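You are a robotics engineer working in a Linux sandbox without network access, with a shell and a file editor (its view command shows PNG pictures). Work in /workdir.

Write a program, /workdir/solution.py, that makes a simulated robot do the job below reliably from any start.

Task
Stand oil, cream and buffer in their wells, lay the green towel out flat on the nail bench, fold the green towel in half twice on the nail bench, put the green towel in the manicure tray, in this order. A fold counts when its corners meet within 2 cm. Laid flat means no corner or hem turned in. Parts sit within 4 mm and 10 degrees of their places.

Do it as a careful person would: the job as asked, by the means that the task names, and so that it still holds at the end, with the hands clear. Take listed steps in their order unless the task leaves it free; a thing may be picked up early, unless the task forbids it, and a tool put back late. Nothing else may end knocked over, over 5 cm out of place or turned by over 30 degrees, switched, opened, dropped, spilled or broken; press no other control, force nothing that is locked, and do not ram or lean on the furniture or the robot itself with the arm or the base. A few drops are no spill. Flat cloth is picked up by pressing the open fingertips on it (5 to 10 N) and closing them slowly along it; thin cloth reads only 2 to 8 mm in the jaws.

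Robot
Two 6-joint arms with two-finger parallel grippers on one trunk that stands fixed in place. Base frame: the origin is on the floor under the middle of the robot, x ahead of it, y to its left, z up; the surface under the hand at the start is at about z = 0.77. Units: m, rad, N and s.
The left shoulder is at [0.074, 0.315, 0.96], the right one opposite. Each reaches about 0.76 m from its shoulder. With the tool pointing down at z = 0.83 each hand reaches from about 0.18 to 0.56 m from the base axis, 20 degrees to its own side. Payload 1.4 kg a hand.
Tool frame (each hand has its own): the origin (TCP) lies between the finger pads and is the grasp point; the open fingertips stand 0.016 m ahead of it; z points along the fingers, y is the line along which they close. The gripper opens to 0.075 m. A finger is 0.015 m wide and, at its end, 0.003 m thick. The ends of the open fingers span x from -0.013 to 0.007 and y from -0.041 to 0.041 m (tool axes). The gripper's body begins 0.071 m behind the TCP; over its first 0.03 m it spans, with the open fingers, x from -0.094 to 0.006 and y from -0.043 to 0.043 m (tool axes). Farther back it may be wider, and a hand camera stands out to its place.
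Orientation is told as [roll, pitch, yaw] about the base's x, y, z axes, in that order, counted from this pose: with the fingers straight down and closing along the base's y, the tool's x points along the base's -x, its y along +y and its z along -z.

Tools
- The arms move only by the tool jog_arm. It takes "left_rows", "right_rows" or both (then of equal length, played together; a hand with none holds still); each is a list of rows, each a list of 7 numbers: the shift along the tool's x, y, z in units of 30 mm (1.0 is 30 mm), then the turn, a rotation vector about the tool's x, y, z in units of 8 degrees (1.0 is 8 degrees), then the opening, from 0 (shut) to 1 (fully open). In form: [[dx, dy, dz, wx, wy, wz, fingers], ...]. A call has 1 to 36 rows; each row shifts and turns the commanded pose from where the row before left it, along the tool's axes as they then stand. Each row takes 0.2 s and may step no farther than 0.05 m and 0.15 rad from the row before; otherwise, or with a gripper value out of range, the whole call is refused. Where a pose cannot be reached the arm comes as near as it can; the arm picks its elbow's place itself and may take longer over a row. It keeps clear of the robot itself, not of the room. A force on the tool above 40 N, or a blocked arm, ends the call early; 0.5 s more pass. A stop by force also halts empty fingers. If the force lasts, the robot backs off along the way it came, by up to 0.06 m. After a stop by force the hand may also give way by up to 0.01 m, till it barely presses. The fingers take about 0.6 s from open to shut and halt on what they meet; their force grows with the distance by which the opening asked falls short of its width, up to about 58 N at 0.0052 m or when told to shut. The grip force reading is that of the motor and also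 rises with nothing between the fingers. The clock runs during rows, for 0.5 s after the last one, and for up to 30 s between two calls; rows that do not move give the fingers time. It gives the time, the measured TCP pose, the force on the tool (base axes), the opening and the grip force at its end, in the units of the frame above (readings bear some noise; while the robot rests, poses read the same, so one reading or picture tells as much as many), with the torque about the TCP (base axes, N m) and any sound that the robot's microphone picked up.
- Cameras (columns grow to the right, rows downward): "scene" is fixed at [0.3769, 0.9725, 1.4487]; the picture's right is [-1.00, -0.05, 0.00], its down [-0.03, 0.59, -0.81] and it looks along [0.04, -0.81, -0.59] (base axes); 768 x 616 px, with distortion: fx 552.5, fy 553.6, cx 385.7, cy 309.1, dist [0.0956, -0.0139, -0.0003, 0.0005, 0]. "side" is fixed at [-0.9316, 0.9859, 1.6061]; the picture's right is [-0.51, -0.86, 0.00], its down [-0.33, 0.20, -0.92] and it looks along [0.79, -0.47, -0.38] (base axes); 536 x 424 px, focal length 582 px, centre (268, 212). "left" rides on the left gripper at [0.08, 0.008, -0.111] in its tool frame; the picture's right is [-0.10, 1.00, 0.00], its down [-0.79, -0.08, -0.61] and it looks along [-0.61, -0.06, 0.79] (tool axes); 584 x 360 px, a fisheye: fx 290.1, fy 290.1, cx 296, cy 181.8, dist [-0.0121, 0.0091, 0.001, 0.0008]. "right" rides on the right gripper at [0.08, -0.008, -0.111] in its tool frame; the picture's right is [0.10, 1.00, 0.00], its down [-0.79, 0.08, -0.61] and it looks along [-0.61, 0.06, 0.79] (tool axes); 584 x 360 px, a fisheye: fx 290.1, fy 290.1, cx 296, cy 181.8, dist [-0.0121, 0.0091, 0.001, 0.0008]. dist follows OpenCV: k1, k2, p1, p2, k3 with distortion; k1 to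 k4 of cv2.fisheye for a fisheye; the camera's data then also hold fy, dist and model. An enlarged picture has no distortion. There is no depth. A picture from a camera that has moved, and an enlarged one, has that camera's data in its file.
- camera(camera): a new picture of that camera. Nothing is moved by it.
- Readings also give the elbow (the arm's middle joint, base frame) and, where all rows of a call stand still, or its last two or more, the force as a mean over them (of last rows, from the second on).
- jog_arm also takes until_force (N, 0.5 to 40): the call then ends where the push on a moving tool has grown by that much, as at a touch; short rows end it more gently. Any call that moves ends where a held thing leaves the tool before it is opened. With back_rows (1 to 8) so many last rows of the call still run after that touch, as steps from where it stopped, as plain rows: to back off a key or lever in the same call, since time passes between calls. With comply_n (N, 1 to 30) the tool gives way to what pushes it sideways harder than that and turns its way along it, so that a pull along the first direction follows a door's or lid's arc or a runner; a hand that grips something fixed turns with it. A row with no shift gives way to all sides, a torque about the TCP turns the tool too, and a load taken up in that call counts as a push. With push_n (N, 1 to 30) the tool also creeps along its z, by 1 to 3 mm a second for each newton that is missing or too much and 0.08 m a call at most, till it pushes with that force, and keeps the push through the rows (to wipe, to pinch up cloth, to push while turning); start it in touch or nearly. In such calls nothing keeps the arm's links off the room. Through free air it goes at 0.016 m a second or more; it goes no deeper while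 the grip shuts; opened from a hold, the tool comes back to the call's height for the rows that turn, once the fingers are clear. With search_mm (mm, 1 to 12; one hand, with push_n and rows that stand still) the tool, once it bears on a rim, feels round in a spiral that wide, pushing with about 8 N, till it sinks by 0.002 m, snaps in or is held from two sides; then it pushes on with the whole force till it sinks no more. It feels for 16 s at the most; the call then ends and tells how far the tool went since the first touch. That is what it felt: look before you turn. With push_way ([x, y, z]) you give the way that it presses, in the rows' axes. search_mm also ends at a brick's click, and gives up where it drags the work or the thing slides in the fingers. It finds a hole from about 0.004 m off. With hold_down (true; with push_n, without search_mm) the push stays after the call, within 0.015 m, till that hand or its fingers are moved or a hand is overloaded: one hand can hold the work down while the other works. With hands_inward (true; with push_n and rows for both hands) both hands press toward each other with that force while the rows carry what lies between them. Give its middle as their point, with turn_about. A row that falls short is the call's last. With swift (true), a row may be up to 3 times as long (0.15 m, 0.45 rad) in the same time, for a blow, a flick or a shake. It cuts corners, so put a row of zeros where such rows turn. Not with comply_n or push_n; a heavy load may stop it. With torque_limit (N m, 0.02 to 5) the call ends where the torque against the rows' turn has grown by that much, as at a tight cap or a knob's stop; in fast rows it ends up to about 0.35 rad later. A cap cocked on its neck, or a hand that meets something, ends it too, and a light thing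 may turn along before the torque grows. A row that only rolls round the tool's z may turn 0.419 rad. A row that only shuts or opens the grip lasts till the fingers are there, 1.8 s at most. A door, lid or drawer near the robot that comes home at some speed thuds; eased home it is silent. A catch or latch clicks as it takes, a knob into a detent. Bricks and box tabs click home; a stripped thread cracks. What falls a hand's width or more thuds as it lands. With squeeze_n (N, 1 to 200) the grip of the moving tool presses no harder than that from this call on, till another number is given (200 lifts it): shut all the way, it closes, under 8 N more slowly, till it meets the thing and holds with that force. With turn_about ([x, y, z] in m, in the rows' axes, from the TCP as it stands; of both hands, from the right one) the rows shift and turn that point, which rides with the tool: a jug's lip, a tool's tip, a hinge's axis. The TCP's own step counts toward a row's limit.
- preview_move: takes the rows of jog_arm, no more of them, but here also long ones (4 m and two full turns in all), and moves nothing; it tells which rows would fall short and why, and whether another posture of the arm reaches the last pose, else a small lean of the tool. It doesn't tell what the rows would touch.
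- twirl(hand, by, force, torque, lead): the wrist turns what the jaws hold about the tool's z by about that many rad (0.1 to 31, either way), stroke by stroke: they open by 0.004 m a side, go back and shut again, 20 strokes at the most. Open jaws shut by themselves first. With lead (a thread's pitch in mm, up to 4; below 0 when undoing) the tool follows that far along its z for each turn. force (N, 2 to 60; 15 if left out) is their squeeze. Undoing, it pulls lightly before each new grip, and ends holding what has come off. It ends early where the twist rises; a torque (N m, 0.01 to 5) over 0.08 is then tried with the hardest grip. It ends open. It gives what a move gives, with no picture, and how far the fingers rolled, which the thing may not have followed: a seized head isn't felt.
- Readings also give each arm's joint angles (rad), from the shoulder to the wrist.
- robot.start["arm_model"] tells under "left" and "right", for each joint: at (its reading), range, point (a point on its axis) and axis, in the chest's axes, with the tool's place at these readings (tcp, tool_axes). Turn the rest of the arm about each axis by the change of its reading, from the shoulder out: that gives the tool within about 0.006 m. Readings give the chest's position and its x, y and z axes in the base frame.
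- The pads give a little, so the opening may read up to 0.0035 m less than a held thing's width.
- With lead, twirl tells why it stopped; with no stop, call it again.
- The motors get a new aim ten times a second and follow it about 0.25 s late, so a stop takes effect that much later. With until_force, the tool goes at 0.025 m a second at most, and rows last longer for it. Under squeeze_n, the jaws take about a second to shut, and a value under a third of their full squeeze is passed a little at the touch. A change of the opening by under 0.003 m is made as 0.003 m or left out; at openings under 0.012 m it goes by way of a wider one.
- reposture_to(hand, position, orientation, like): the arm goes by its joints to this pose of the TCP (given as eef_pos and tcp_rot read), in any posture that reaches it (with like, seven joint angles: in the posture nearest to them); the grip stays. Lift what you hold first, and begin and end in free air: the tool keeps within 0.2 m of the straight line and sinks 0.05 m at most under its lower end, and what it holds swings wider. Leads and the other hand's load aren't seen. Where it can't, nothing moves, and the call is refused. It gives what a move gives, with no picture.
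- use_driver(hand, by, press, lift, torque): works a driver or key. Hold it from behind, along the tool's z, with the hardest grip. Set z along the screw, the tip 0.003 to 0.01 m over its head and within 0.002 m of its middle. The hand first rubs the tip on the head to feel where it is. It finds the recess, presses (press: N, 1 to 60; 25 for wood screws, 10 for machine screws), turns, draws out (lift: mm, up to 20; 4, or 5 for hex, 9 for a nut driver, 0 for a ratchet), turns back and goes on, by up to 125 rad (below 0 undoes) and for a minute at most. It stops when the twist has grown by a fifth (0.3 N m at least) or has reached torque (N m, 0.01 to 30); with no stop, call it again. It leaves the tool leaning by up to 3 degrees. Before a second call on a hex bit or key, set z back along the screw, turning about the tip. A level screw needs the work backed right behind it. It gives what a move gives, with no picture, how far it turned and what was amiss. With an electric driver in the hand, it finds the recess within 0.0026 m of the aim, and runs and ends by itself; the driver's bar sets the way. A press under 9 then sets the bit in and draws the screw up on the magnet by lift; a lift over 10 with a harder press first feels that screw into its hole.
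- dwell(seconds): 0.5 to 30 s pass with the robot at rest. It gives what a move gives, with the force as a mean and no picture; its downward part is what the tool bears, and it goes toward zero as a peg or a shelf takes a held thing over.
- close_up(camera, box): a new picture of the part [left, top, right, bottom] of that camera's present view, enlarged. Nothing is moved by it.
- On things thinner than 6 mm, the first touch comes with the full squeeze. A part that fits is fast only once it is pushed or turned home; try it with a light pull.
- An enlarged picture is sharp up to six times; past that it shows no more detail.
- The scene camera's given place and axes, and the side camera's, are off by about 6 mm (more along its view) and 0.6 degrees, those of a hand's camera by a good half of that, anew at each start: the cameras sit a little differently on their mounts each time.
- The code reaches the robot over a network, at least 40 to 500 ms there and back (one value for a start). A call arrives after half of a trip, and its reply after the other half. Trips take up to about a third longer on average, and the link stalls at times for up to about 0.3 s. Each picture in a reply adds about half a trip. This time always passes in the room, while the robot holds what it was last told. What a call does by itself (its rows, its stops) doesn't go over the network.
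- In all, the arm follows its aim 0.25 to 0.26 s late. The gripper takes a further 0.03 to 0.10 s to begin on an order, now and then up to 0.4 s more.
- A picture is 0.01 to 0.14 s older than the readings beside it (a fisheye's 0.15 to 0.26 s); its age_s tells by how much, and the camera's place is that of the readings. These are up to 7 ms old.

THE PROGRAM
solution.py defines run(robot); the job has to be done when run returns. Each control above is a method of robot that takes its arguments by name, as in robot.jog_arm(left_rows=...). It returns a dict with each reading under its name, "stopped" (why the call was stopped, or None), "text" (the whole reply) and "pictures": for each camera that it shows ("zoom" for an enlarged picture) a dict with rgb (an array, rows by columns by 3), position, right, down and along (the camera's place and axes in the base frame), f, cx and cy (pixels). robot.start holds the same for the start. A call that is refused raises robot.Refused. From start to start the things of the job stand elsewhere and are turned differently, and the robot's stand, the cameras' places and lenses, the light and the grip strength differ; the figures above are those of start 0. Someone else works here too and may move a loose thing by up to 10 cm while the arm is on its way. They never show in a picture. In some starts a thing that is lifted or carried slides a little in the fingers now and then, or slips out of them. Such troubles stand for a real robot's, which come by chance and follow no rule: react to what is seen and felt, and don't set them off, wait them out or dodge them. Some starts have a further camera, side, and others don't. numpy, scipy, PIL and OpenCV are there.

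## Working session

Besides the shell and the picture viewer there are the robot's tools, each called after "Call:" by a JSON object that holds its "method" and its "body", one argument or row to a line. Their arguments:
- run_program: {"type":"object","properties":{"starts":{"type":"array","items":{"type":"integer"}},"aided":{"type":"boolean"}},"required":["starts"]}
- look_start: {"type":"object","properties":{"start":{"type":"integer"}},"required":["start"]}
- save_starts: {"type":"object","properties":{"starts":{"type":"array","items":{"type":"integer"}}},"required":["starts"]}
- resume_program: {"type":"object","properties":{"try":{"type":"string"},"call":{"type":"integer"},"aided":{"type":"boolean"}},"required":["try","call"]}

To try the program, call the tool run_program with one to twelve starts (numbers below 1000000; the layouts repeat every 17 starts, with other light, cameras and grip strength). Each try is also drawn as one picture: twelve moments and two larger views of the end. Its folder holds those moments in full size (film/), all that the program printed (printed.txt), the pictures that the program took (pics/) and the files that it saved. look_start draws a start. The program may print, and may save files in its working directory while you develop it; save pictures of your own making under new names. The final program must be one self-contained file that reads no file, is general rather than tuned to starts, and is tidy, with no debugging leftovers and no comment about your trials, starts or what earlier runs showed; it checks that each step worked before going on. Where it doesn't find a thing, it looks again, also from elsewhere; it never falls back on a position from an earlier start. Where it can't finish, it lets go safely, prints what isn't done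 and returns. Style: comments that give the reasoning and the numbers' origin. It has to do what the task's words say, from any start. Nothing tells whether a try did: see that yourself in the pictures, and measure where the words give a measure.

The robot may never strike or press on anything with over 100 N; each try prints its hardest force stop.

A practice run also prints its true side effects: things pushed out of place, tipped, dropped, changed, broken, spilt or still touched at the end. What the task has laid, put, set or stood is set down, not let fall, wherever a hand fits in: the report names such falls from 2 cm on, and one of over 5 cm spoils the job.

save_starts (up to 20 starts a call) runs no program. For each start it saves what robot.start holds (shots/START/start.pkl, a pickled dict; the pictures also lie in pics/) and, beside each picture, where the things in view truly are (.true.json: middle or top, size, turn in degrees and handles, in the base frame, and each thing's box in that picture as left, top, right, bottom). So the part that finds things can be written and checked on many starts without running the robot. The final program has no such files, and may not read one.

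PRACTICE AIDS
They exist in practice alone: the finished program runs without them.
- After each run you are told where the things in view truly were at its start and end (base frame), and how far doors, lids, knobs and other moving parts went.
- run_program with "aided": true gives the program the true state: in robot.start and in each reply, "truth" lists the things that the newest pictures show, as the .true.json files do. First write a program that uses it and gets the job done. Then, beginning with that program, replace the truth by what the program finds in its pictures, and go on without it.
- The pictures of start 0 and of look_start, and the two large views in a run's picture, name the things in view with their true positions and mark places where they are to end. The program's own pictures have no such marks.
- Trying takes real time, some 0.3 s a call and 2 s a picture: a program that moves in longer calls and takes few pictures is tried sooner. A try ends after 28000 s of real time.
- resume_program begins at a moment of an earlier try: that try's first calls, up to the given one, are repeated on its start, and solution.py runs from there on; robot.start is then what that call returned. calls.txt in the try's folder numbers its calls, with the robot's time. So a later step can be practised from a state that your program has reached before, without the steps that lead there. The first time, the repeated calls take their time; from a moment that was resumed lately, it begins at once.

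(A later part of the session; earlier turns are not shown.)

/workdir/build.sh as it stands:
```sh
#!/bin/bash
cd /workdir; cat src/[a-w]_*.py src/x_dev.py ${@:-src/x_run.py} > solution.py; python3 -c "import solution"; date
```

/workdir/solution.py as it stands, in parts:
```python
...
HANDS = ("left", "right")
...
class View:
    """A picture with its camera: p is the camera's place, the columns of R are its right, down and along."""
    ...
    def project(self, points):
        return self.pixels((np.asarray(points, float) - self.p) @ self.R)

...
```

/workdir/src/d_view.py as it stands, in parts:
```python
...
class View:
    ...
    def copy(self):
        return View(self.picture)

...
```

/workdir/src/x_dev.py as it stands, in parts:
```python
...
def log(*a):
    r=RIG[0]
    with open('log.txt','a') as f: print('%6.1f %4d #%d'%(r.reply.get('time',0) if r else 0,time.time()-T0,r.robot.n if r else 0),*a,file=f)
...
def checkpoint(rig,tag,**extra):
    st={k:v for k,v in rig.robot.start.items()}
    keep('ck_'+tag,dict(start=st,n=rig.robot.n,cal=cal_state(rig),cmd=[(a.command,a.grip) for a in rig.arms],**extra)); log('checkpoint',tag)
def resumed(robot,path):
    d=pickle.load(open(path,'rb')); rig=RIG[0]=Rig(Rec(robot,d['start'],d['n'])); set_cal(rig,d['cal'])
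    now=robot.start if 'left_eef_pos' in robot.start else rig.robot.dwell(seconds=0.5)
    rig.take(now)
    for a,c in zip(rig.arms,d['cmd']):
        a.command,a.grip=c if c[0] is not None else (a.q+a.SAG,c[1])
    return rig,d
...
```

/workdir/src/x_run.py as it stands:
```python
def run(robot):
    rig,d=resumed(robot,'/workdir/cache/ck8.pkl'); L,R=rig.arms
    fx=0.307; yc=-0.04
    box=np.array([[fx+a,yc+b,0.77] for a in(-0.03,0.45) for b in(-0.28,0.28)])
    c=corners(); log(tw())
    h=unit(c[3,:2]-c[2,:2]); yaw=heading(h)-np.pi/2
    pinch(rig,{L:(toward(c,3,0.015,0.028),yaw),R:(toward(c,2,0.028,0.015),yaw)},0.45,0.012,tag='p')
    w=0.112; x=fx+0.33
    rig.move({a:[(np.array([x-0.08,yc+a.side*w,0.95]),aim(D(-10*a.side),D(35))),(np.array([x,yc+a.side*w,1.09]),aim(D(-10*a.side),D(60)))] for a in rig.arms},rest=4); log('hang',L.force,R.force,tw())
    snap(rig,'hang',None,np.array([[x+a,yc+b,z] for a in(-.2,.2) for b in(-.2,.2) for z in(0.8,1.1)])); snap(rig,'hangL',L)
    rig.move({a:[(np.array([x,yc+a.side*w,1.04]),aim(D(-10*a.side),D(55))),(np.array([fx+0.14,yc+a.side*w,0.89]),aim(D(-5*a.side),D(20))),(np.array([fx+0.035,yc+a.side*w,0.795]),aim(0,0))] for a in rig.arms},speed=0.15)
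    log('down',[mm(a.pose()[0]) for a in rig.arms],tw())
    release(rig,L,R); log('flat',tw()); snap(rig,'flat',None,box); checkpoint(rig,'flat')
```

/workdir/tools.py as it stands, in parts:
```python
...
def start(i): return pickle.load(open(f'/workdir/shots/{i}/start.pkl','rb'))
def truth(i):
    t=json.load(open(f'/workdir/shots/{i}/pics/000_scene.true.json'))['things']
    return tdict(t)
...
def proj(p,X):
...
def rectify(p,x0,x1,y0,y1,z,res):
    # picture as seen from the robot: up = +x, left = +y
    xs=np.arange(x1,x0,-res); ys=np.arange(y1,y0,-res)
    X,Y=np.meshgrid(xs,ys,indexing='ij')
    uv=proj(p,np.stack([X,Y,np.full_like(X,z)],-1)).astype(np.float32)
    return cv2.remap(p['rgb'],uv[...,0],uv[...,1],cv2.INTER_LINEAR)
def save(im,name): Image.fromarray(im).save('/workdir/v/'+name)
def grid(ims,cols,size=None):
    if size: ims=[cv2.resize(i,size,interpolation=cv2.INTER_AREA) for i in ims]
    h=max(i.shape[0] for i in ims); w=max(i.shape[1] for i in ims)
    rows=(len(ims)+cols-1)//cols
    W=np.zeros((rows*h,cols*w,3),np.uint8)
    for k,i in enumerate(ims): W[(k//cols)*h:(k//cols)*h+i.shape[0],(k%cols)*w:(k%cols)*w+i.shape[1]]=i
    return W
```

View /workdir/v/a.png

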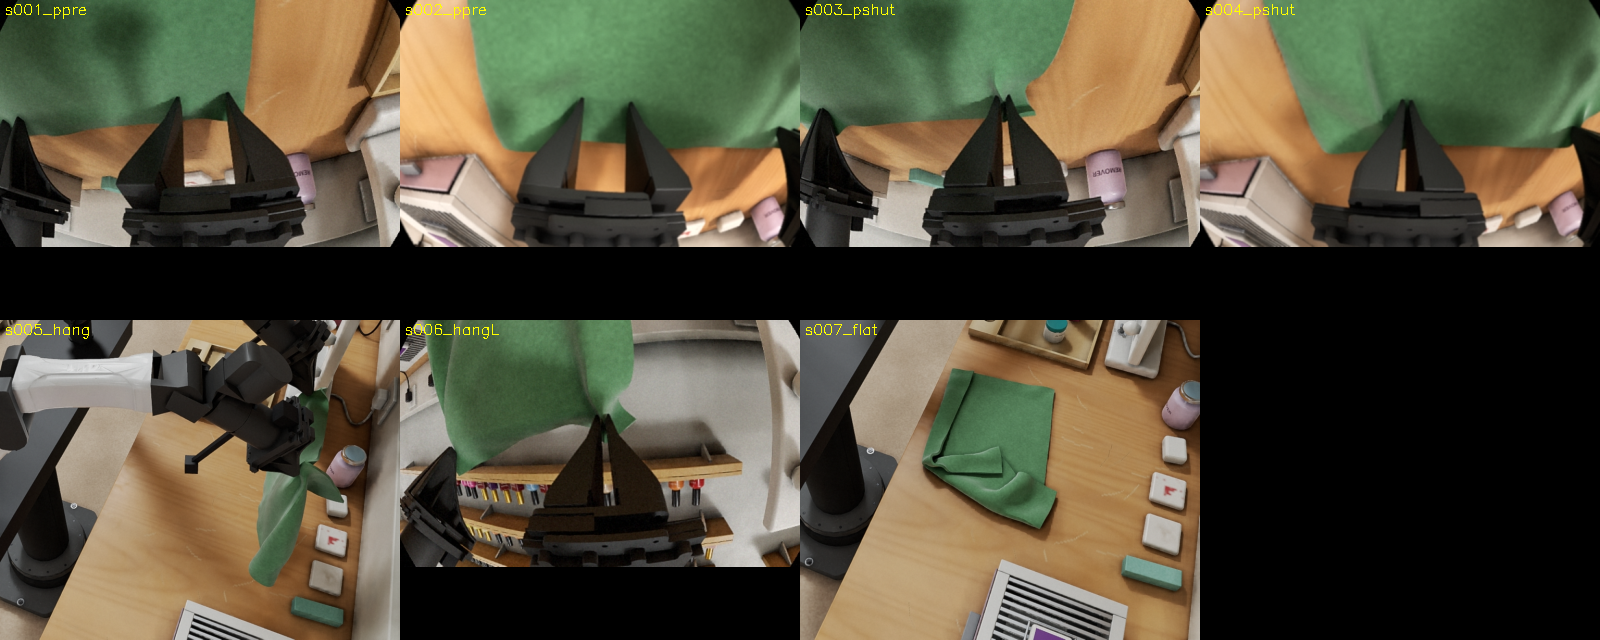

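```bash
cd /workdir
python3 -c "
from tools import *
ims=[]
for f in ['008_start8/s007_flat','007_start8/s14_tri','007_start12/s07_lay2','007_start2/s07_lay2','007_start7/s01_lay1','007_start2/s14_tri']:
    d=pickle.load(open('runs/%s.pkl'%f,'rb')); p=dict(d['pic']); p['position']=d['p']; p['right'],p['down'],p['along']=d['R'].T
    c=np.array(d['towel']['centre']); x1,y1=c[0]+0.2,c[1]+0.24
    im=rectify(p,c[0]-0.2,x1,c[1]-0.24,y1,0.773,0.00075).copy()
    for k in d['towel']['own_corners']:
        uv=proj(p,k); 
        r=np.array(k)-d['p']; g=d['p']+r*(0.773-d['p'][2])/r[2]
        cv2.circle(im,(int((y1-g[1])/0.00075),int((x1-g[0])/0.00075)),7,(255,0,0),1)
    ims.append(im)
save(grid(ims,3),'a.png')"
```

```text
(no output)
```

View /workdir/v/a.png

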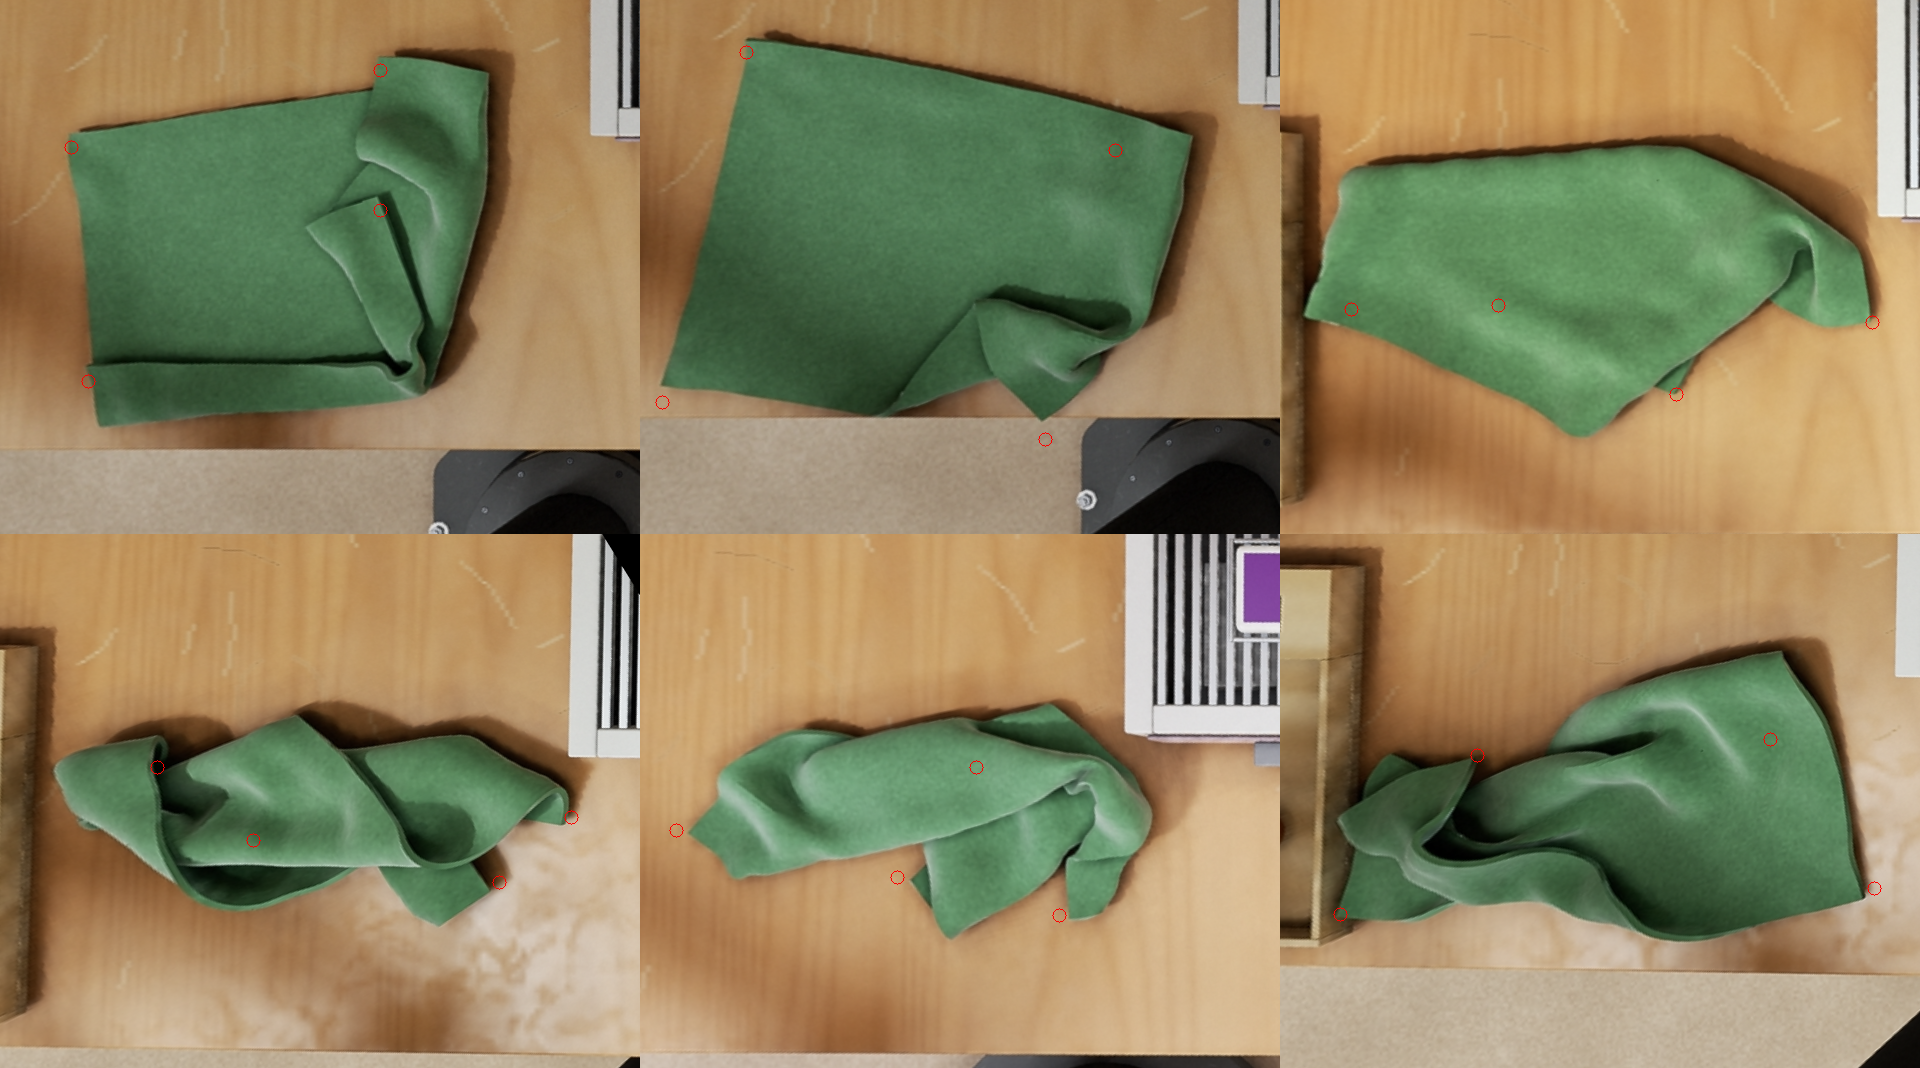

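```bash
cd /workdir && python3 -c "
from tools import *
ims=[]
for f in ['007_start12/s04_hang1','007_start12/s06_hang1r','007_start2/s04_hang1','007_start2/s06_hang1r','008_start8/s005_hang','007_start2/s12_tent']:
    d=pickle.load(open('runs/%s.pkl'%f,'rb')); p=dict(d['pic']); p['position']=d['p']; p['right'],p['down'],p['along']=d['R'].T
    im=p['rgb'].copy()
    for k in d['towel']['own_corners']:
        uv=proj(p,k); cv2.circle(im,tuple(int(a) for a in uv),7,(255,0,0),1)
    if 'hang1r' in f: im=im[::-1,::-1]
    s=min(640/im.shape[1],600/im.shape[0]); ims.append(cv2.resize(im,None,fx=s,fy=s))
save(grid(ims,3),'a.png')"
```

```text
(no output)
```

View /workdir/v/a.png

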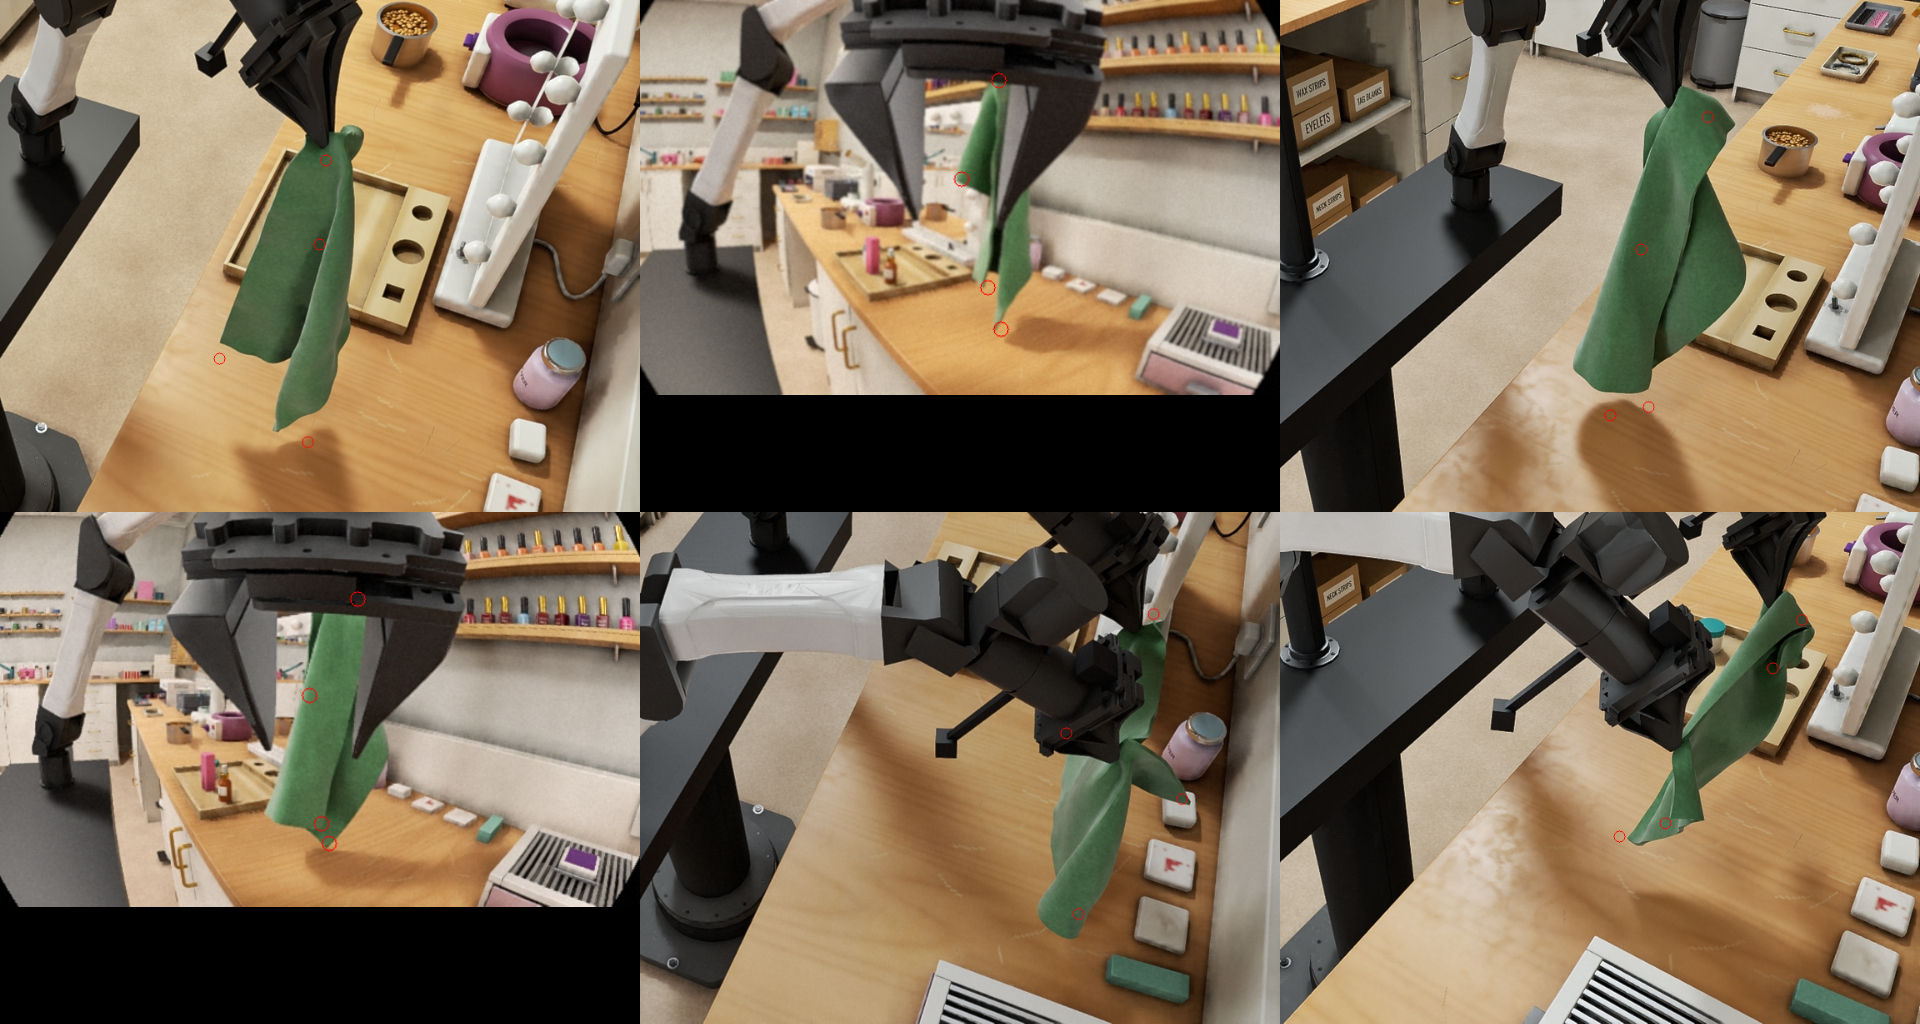

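```bash
cd /workdir && python3 -c "
from tools import *
for f in sorted(glob.glob('runs/00[78]_*/s*_lay?.pkl')+glob.glob('runs/00[78]_*/s*_tri.pkl')+glob.glob('runs/00[78]_*/s*_flat.pkl')):
    d=pickle.load(open(f,'rb')); p=dict(d['pic']); p['position']=d['p']; p['right'],p['down'],p['along']=d['R'].T
    c=np.array(d['towel']['centre']); x1,y1=c[0]+0.25,c[1]+0.3
    im=rectify(p,c[0]-0.25,x1,c[1]-0.3,y1,0.777,0.001).astype(int)
    m=(im[...,1]>im[...,0]+5)&(im[...,1]>im[...,2]+3)
    k=np.array(d['towel']['own_corners'])
    print(f[5:],'area %.4f'%(m.sum()*1e-6),'open',d['towel']['lies_open'],'-> %.4f'%(m.sum()*1e-6/d['towel']['lies_open']),np.linalg.norm(k-np.roll(k,-1,0),axis=1).round(3))
import re
mx=np.zeros(6)
for f in glob.glob('runs/*/log.txt'):
  for l in open(f):
    m=re.search(r'(\[\[.*?\]\]) open',l)
    if m:
        k=np.array(eval(m.group(1))); mx=np.maximum(mx,np.r_[np.linalg.norm(k-np.roll(k,-1,0),axis=1),np.linalg.norm(k[:2]-k[2:],axis=1)])
print(mx)
"
```

```text
007_start12/s01_lay1.pkl area 0.0465 open 0.41 -> 0.1134 [0.205 0.11  0.147 0.15 ]
007_start12/s07_lay2.pkl area 0.0590 open 0.52 -> 0.1134 [0.251 0.157 0.281 0.109]
007_start12/s14_tri.pkl area 0.0493 open 0.41 -> 0.1203 [0.161 0.219 0.326 0.152]
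007_start15/s01_lay1.pkl area 0.0311 open 0.29 -> 0.1074 [0.129 0.163 0.276 0.127]
007_start2/s01_lay1.pkl area 0.0327 open 0.29 -> 0.1127 [0.1   0.101 0.213 0.025]
007_start2/s07_lay2.pkl area 0.0361 open 0.31 -> 0.1164 [0.242 0.071 0.27  0.087]
007_start2/s14_tri.pkl area 0.0550 open 0.48 -> 0.1146 [0.313 0.136 0.332 0.144]
007_start4/s01_lay1.pkl area 0.0287 open 0.26 -> 0.1104 [0.013 0.148 0.259 0.12 ]
007_start7/s01_lay1.pkl area 0.0363 open 0.33 -> 0.1100 [0.171 0.125 0.13  0.227]
007_start7/s07_lay2.pkl area 0.0364 open 0.33 -> 0.1102 [0.173 0.125 0.13  0.227]
007_start7/s14_tri.pkl area 0.0502 open 0.42 -> 0.1194 [0.155 0.226 0.309 0.217]
007_start8/s01_lay1.pkl area 0.0342 open 0.32 -> 0.1070 [0.247 0.083 0.076 0.236]
007_start8/s07_lay2.pkl area 0.0357 open 0.33 -> 0.1081 [0.249 0.086 0.077 0.236]
007_start8/s14_tri.pkl area 0.0815 open 0.74 -> 0.1102 [0.286 0.222 0.279 0.27 ]
008_start8/s007_flat.pkl area 0.0668 open 0.61 -> 0.1095 [0.243 0.104 0.251 0.175]
[0.33248308 0.24472638 0.34947532 0.26950881 0.42739677 0.40209949]
```

```bash
cd /workdir
python3 -c "
from tools import *
np.set_printoptions(precision=2,suppress=True,linewidth=200)
for n,c,q,F,M,J in pickle.load(open('runs/008_start8/kd.pkl','rb')):
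    tau=J.T@np.r_[F,M]; print(n,'err mrad',(c-q)*1e3,'tau',-tau,'F',F)
"
python3 -c "
from tools import *
ims=[]
for i in range(17):
    t=truth(i); s=start(i); b=t['nail bench_top']['top']; p=s['pictures']['scene']
    im=rectify(p,b[0]-0.27,b[0]+0.33,b[1]-0.62,b[1]+0.62,0.77,0.003).copy(); cv2.putText(im,str(i),(4,14),0,0.5,(0,0,255),2); ims.append(im)
save(grid(ims,4),'a.png')"
```

```text
left err mrad [  7.83   9.2  -28.69  20.63  21.76  -8.  ] tau [ 0.46 -2.64 -3.58 -2.77 -0.09 -0.04] F [-10.7   3.9  -1.4]
right err mrad [-10.1   25.8  -15.91  13.47  26.26 -12.04] tau [-0.64 -2.08 -3.63 -3.38  0.1   0.22] F [-14.1  -3.3   0.1]
left err mrad [  7.58  37.42  21.23 -18.29  20.96   8.79] tau [ 0.21  4.45  3.2   1.23 -0.02  0.14] F [ 3.5 -2.2  7.2]
right err mrad [-10.71  33.05  11.99 -21.17  25.2    8.14] tau [-0.01  2.27  1.24  0.03  0.11  0.07] F [1.1 0.2 4.7]
```

View /workdir/v/a.png

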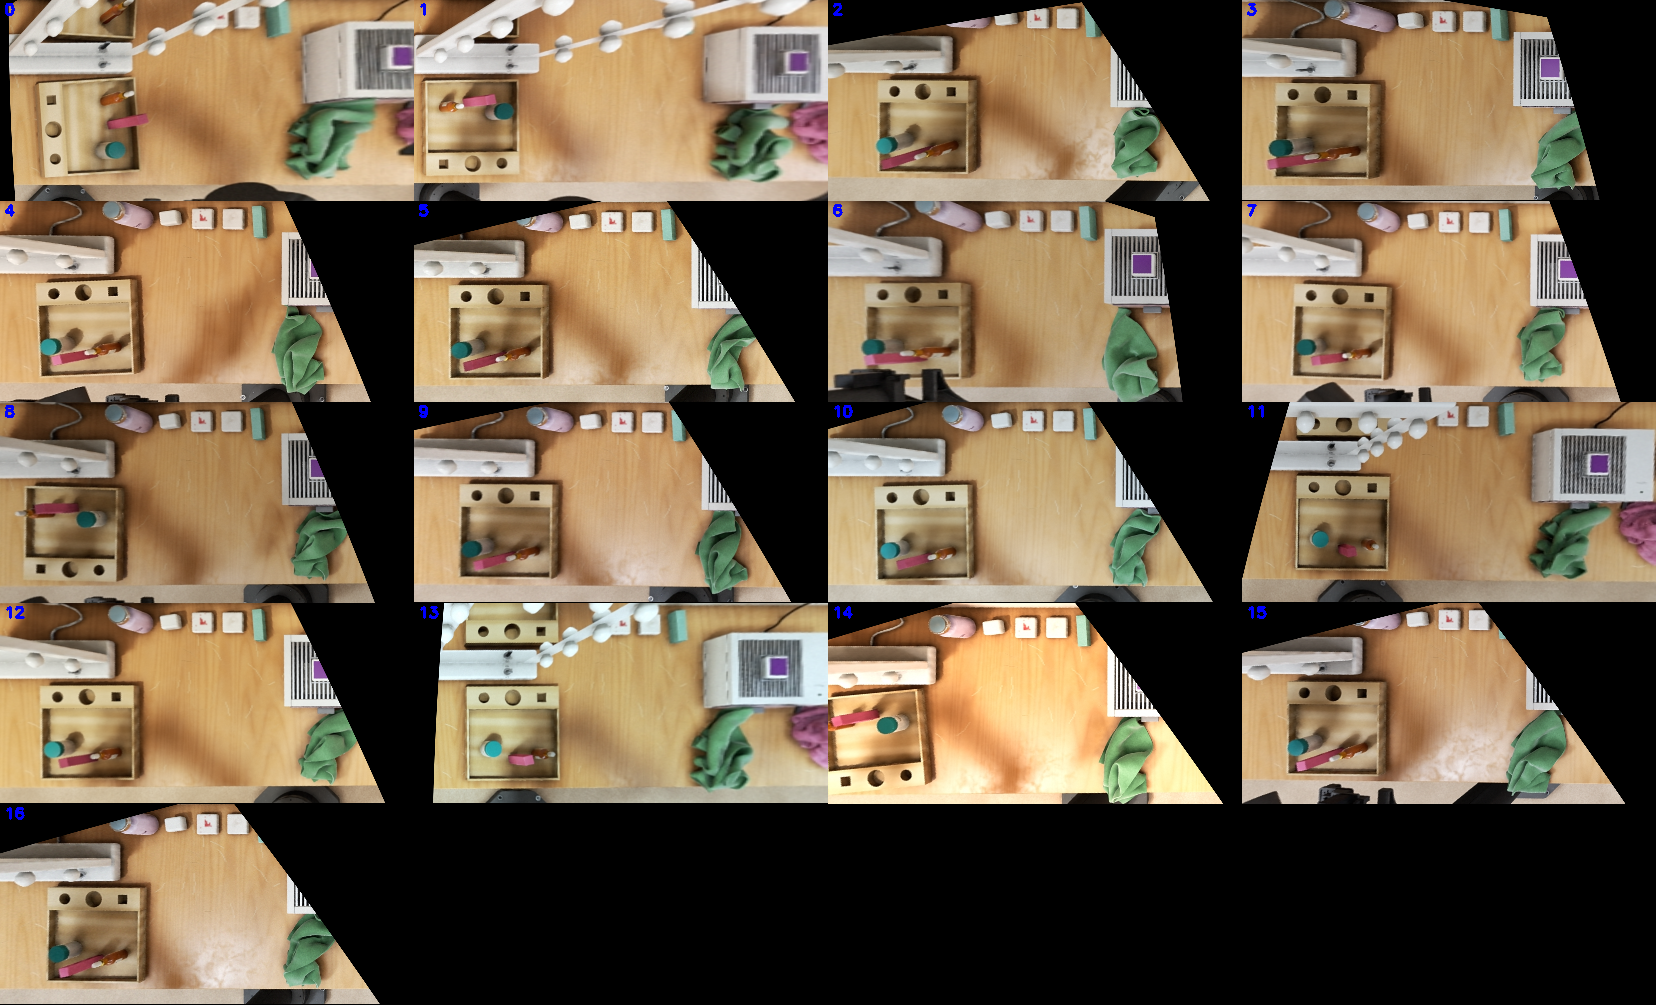

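```bash
cd /workdir && cat > an5.py <<'E'
from tools import *
import solution as S, sys
def parts(gap):
    g=gap/2; P=[]
    for s in(-1,1):
        P.append([[x,s*(g+y),z] for x,y,z in [(0.007,0,0.016),(-0.013,0,0.016),(0.007,0.004,0.016),(-0.013,0.004,0.016),
            (0.0,0,-0.071),(-0.085,0,-0.071),(-0.005,0.026,-0.06),(-0.08,0.026,-0.06)]])
    P.append([[x,y,z] for x in(0.006,-0.094) for y in(-0.048,0.048) for z in(-0.071,-0.101)])
    P.append([[x,y,z] for x in(-0.008,-0.08) for y in(-0.036,0.036) for z in(-0.101,-0.2)])
    P.append([[0.09+x,y,-0.122+z] for x in(-0.012,0.012) for y in(-0.02,0.02) for z in(-0.012,0.012)])
    return [np.array(p) for p in P]
ims=[]
for f,gap in [('008_start8/s001_ppre',0.034),('008_start8/s004_pshut',0.003),('007_start12/s06_hang1r',0.0375),('008_start8/s005_hang',0.003),('007_start12/s04_hang1',0.003),('007_start2/s12_tent',0.003)]:
    d=pickle.load(open('runs/%s.pkl'%f,'rb')); v=S.View(d['pic']); v.p,v.R=d['p'],d['R']; im=(255*(v.rgb/255)**0.6).astype(np.uint8)
    for k,(p,R) in enumerate(d['poses']):
        if d['cam']!='scene' and d['cam']!=S.HANDS[k]: continue
        for P in parts(gap)[:3 if d['cam']!='scene' else 9]:
            uv=v.project(p+P@R.T); cv2.polylines(im,[cv2.convexHull(uv.astype(np.int32))],True,(255,0,0),1)
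    ims.append(im[:480,:640])
save(grid(ims,3),'a.png')
E
python3 an5.py
```

```text
(no output)
```

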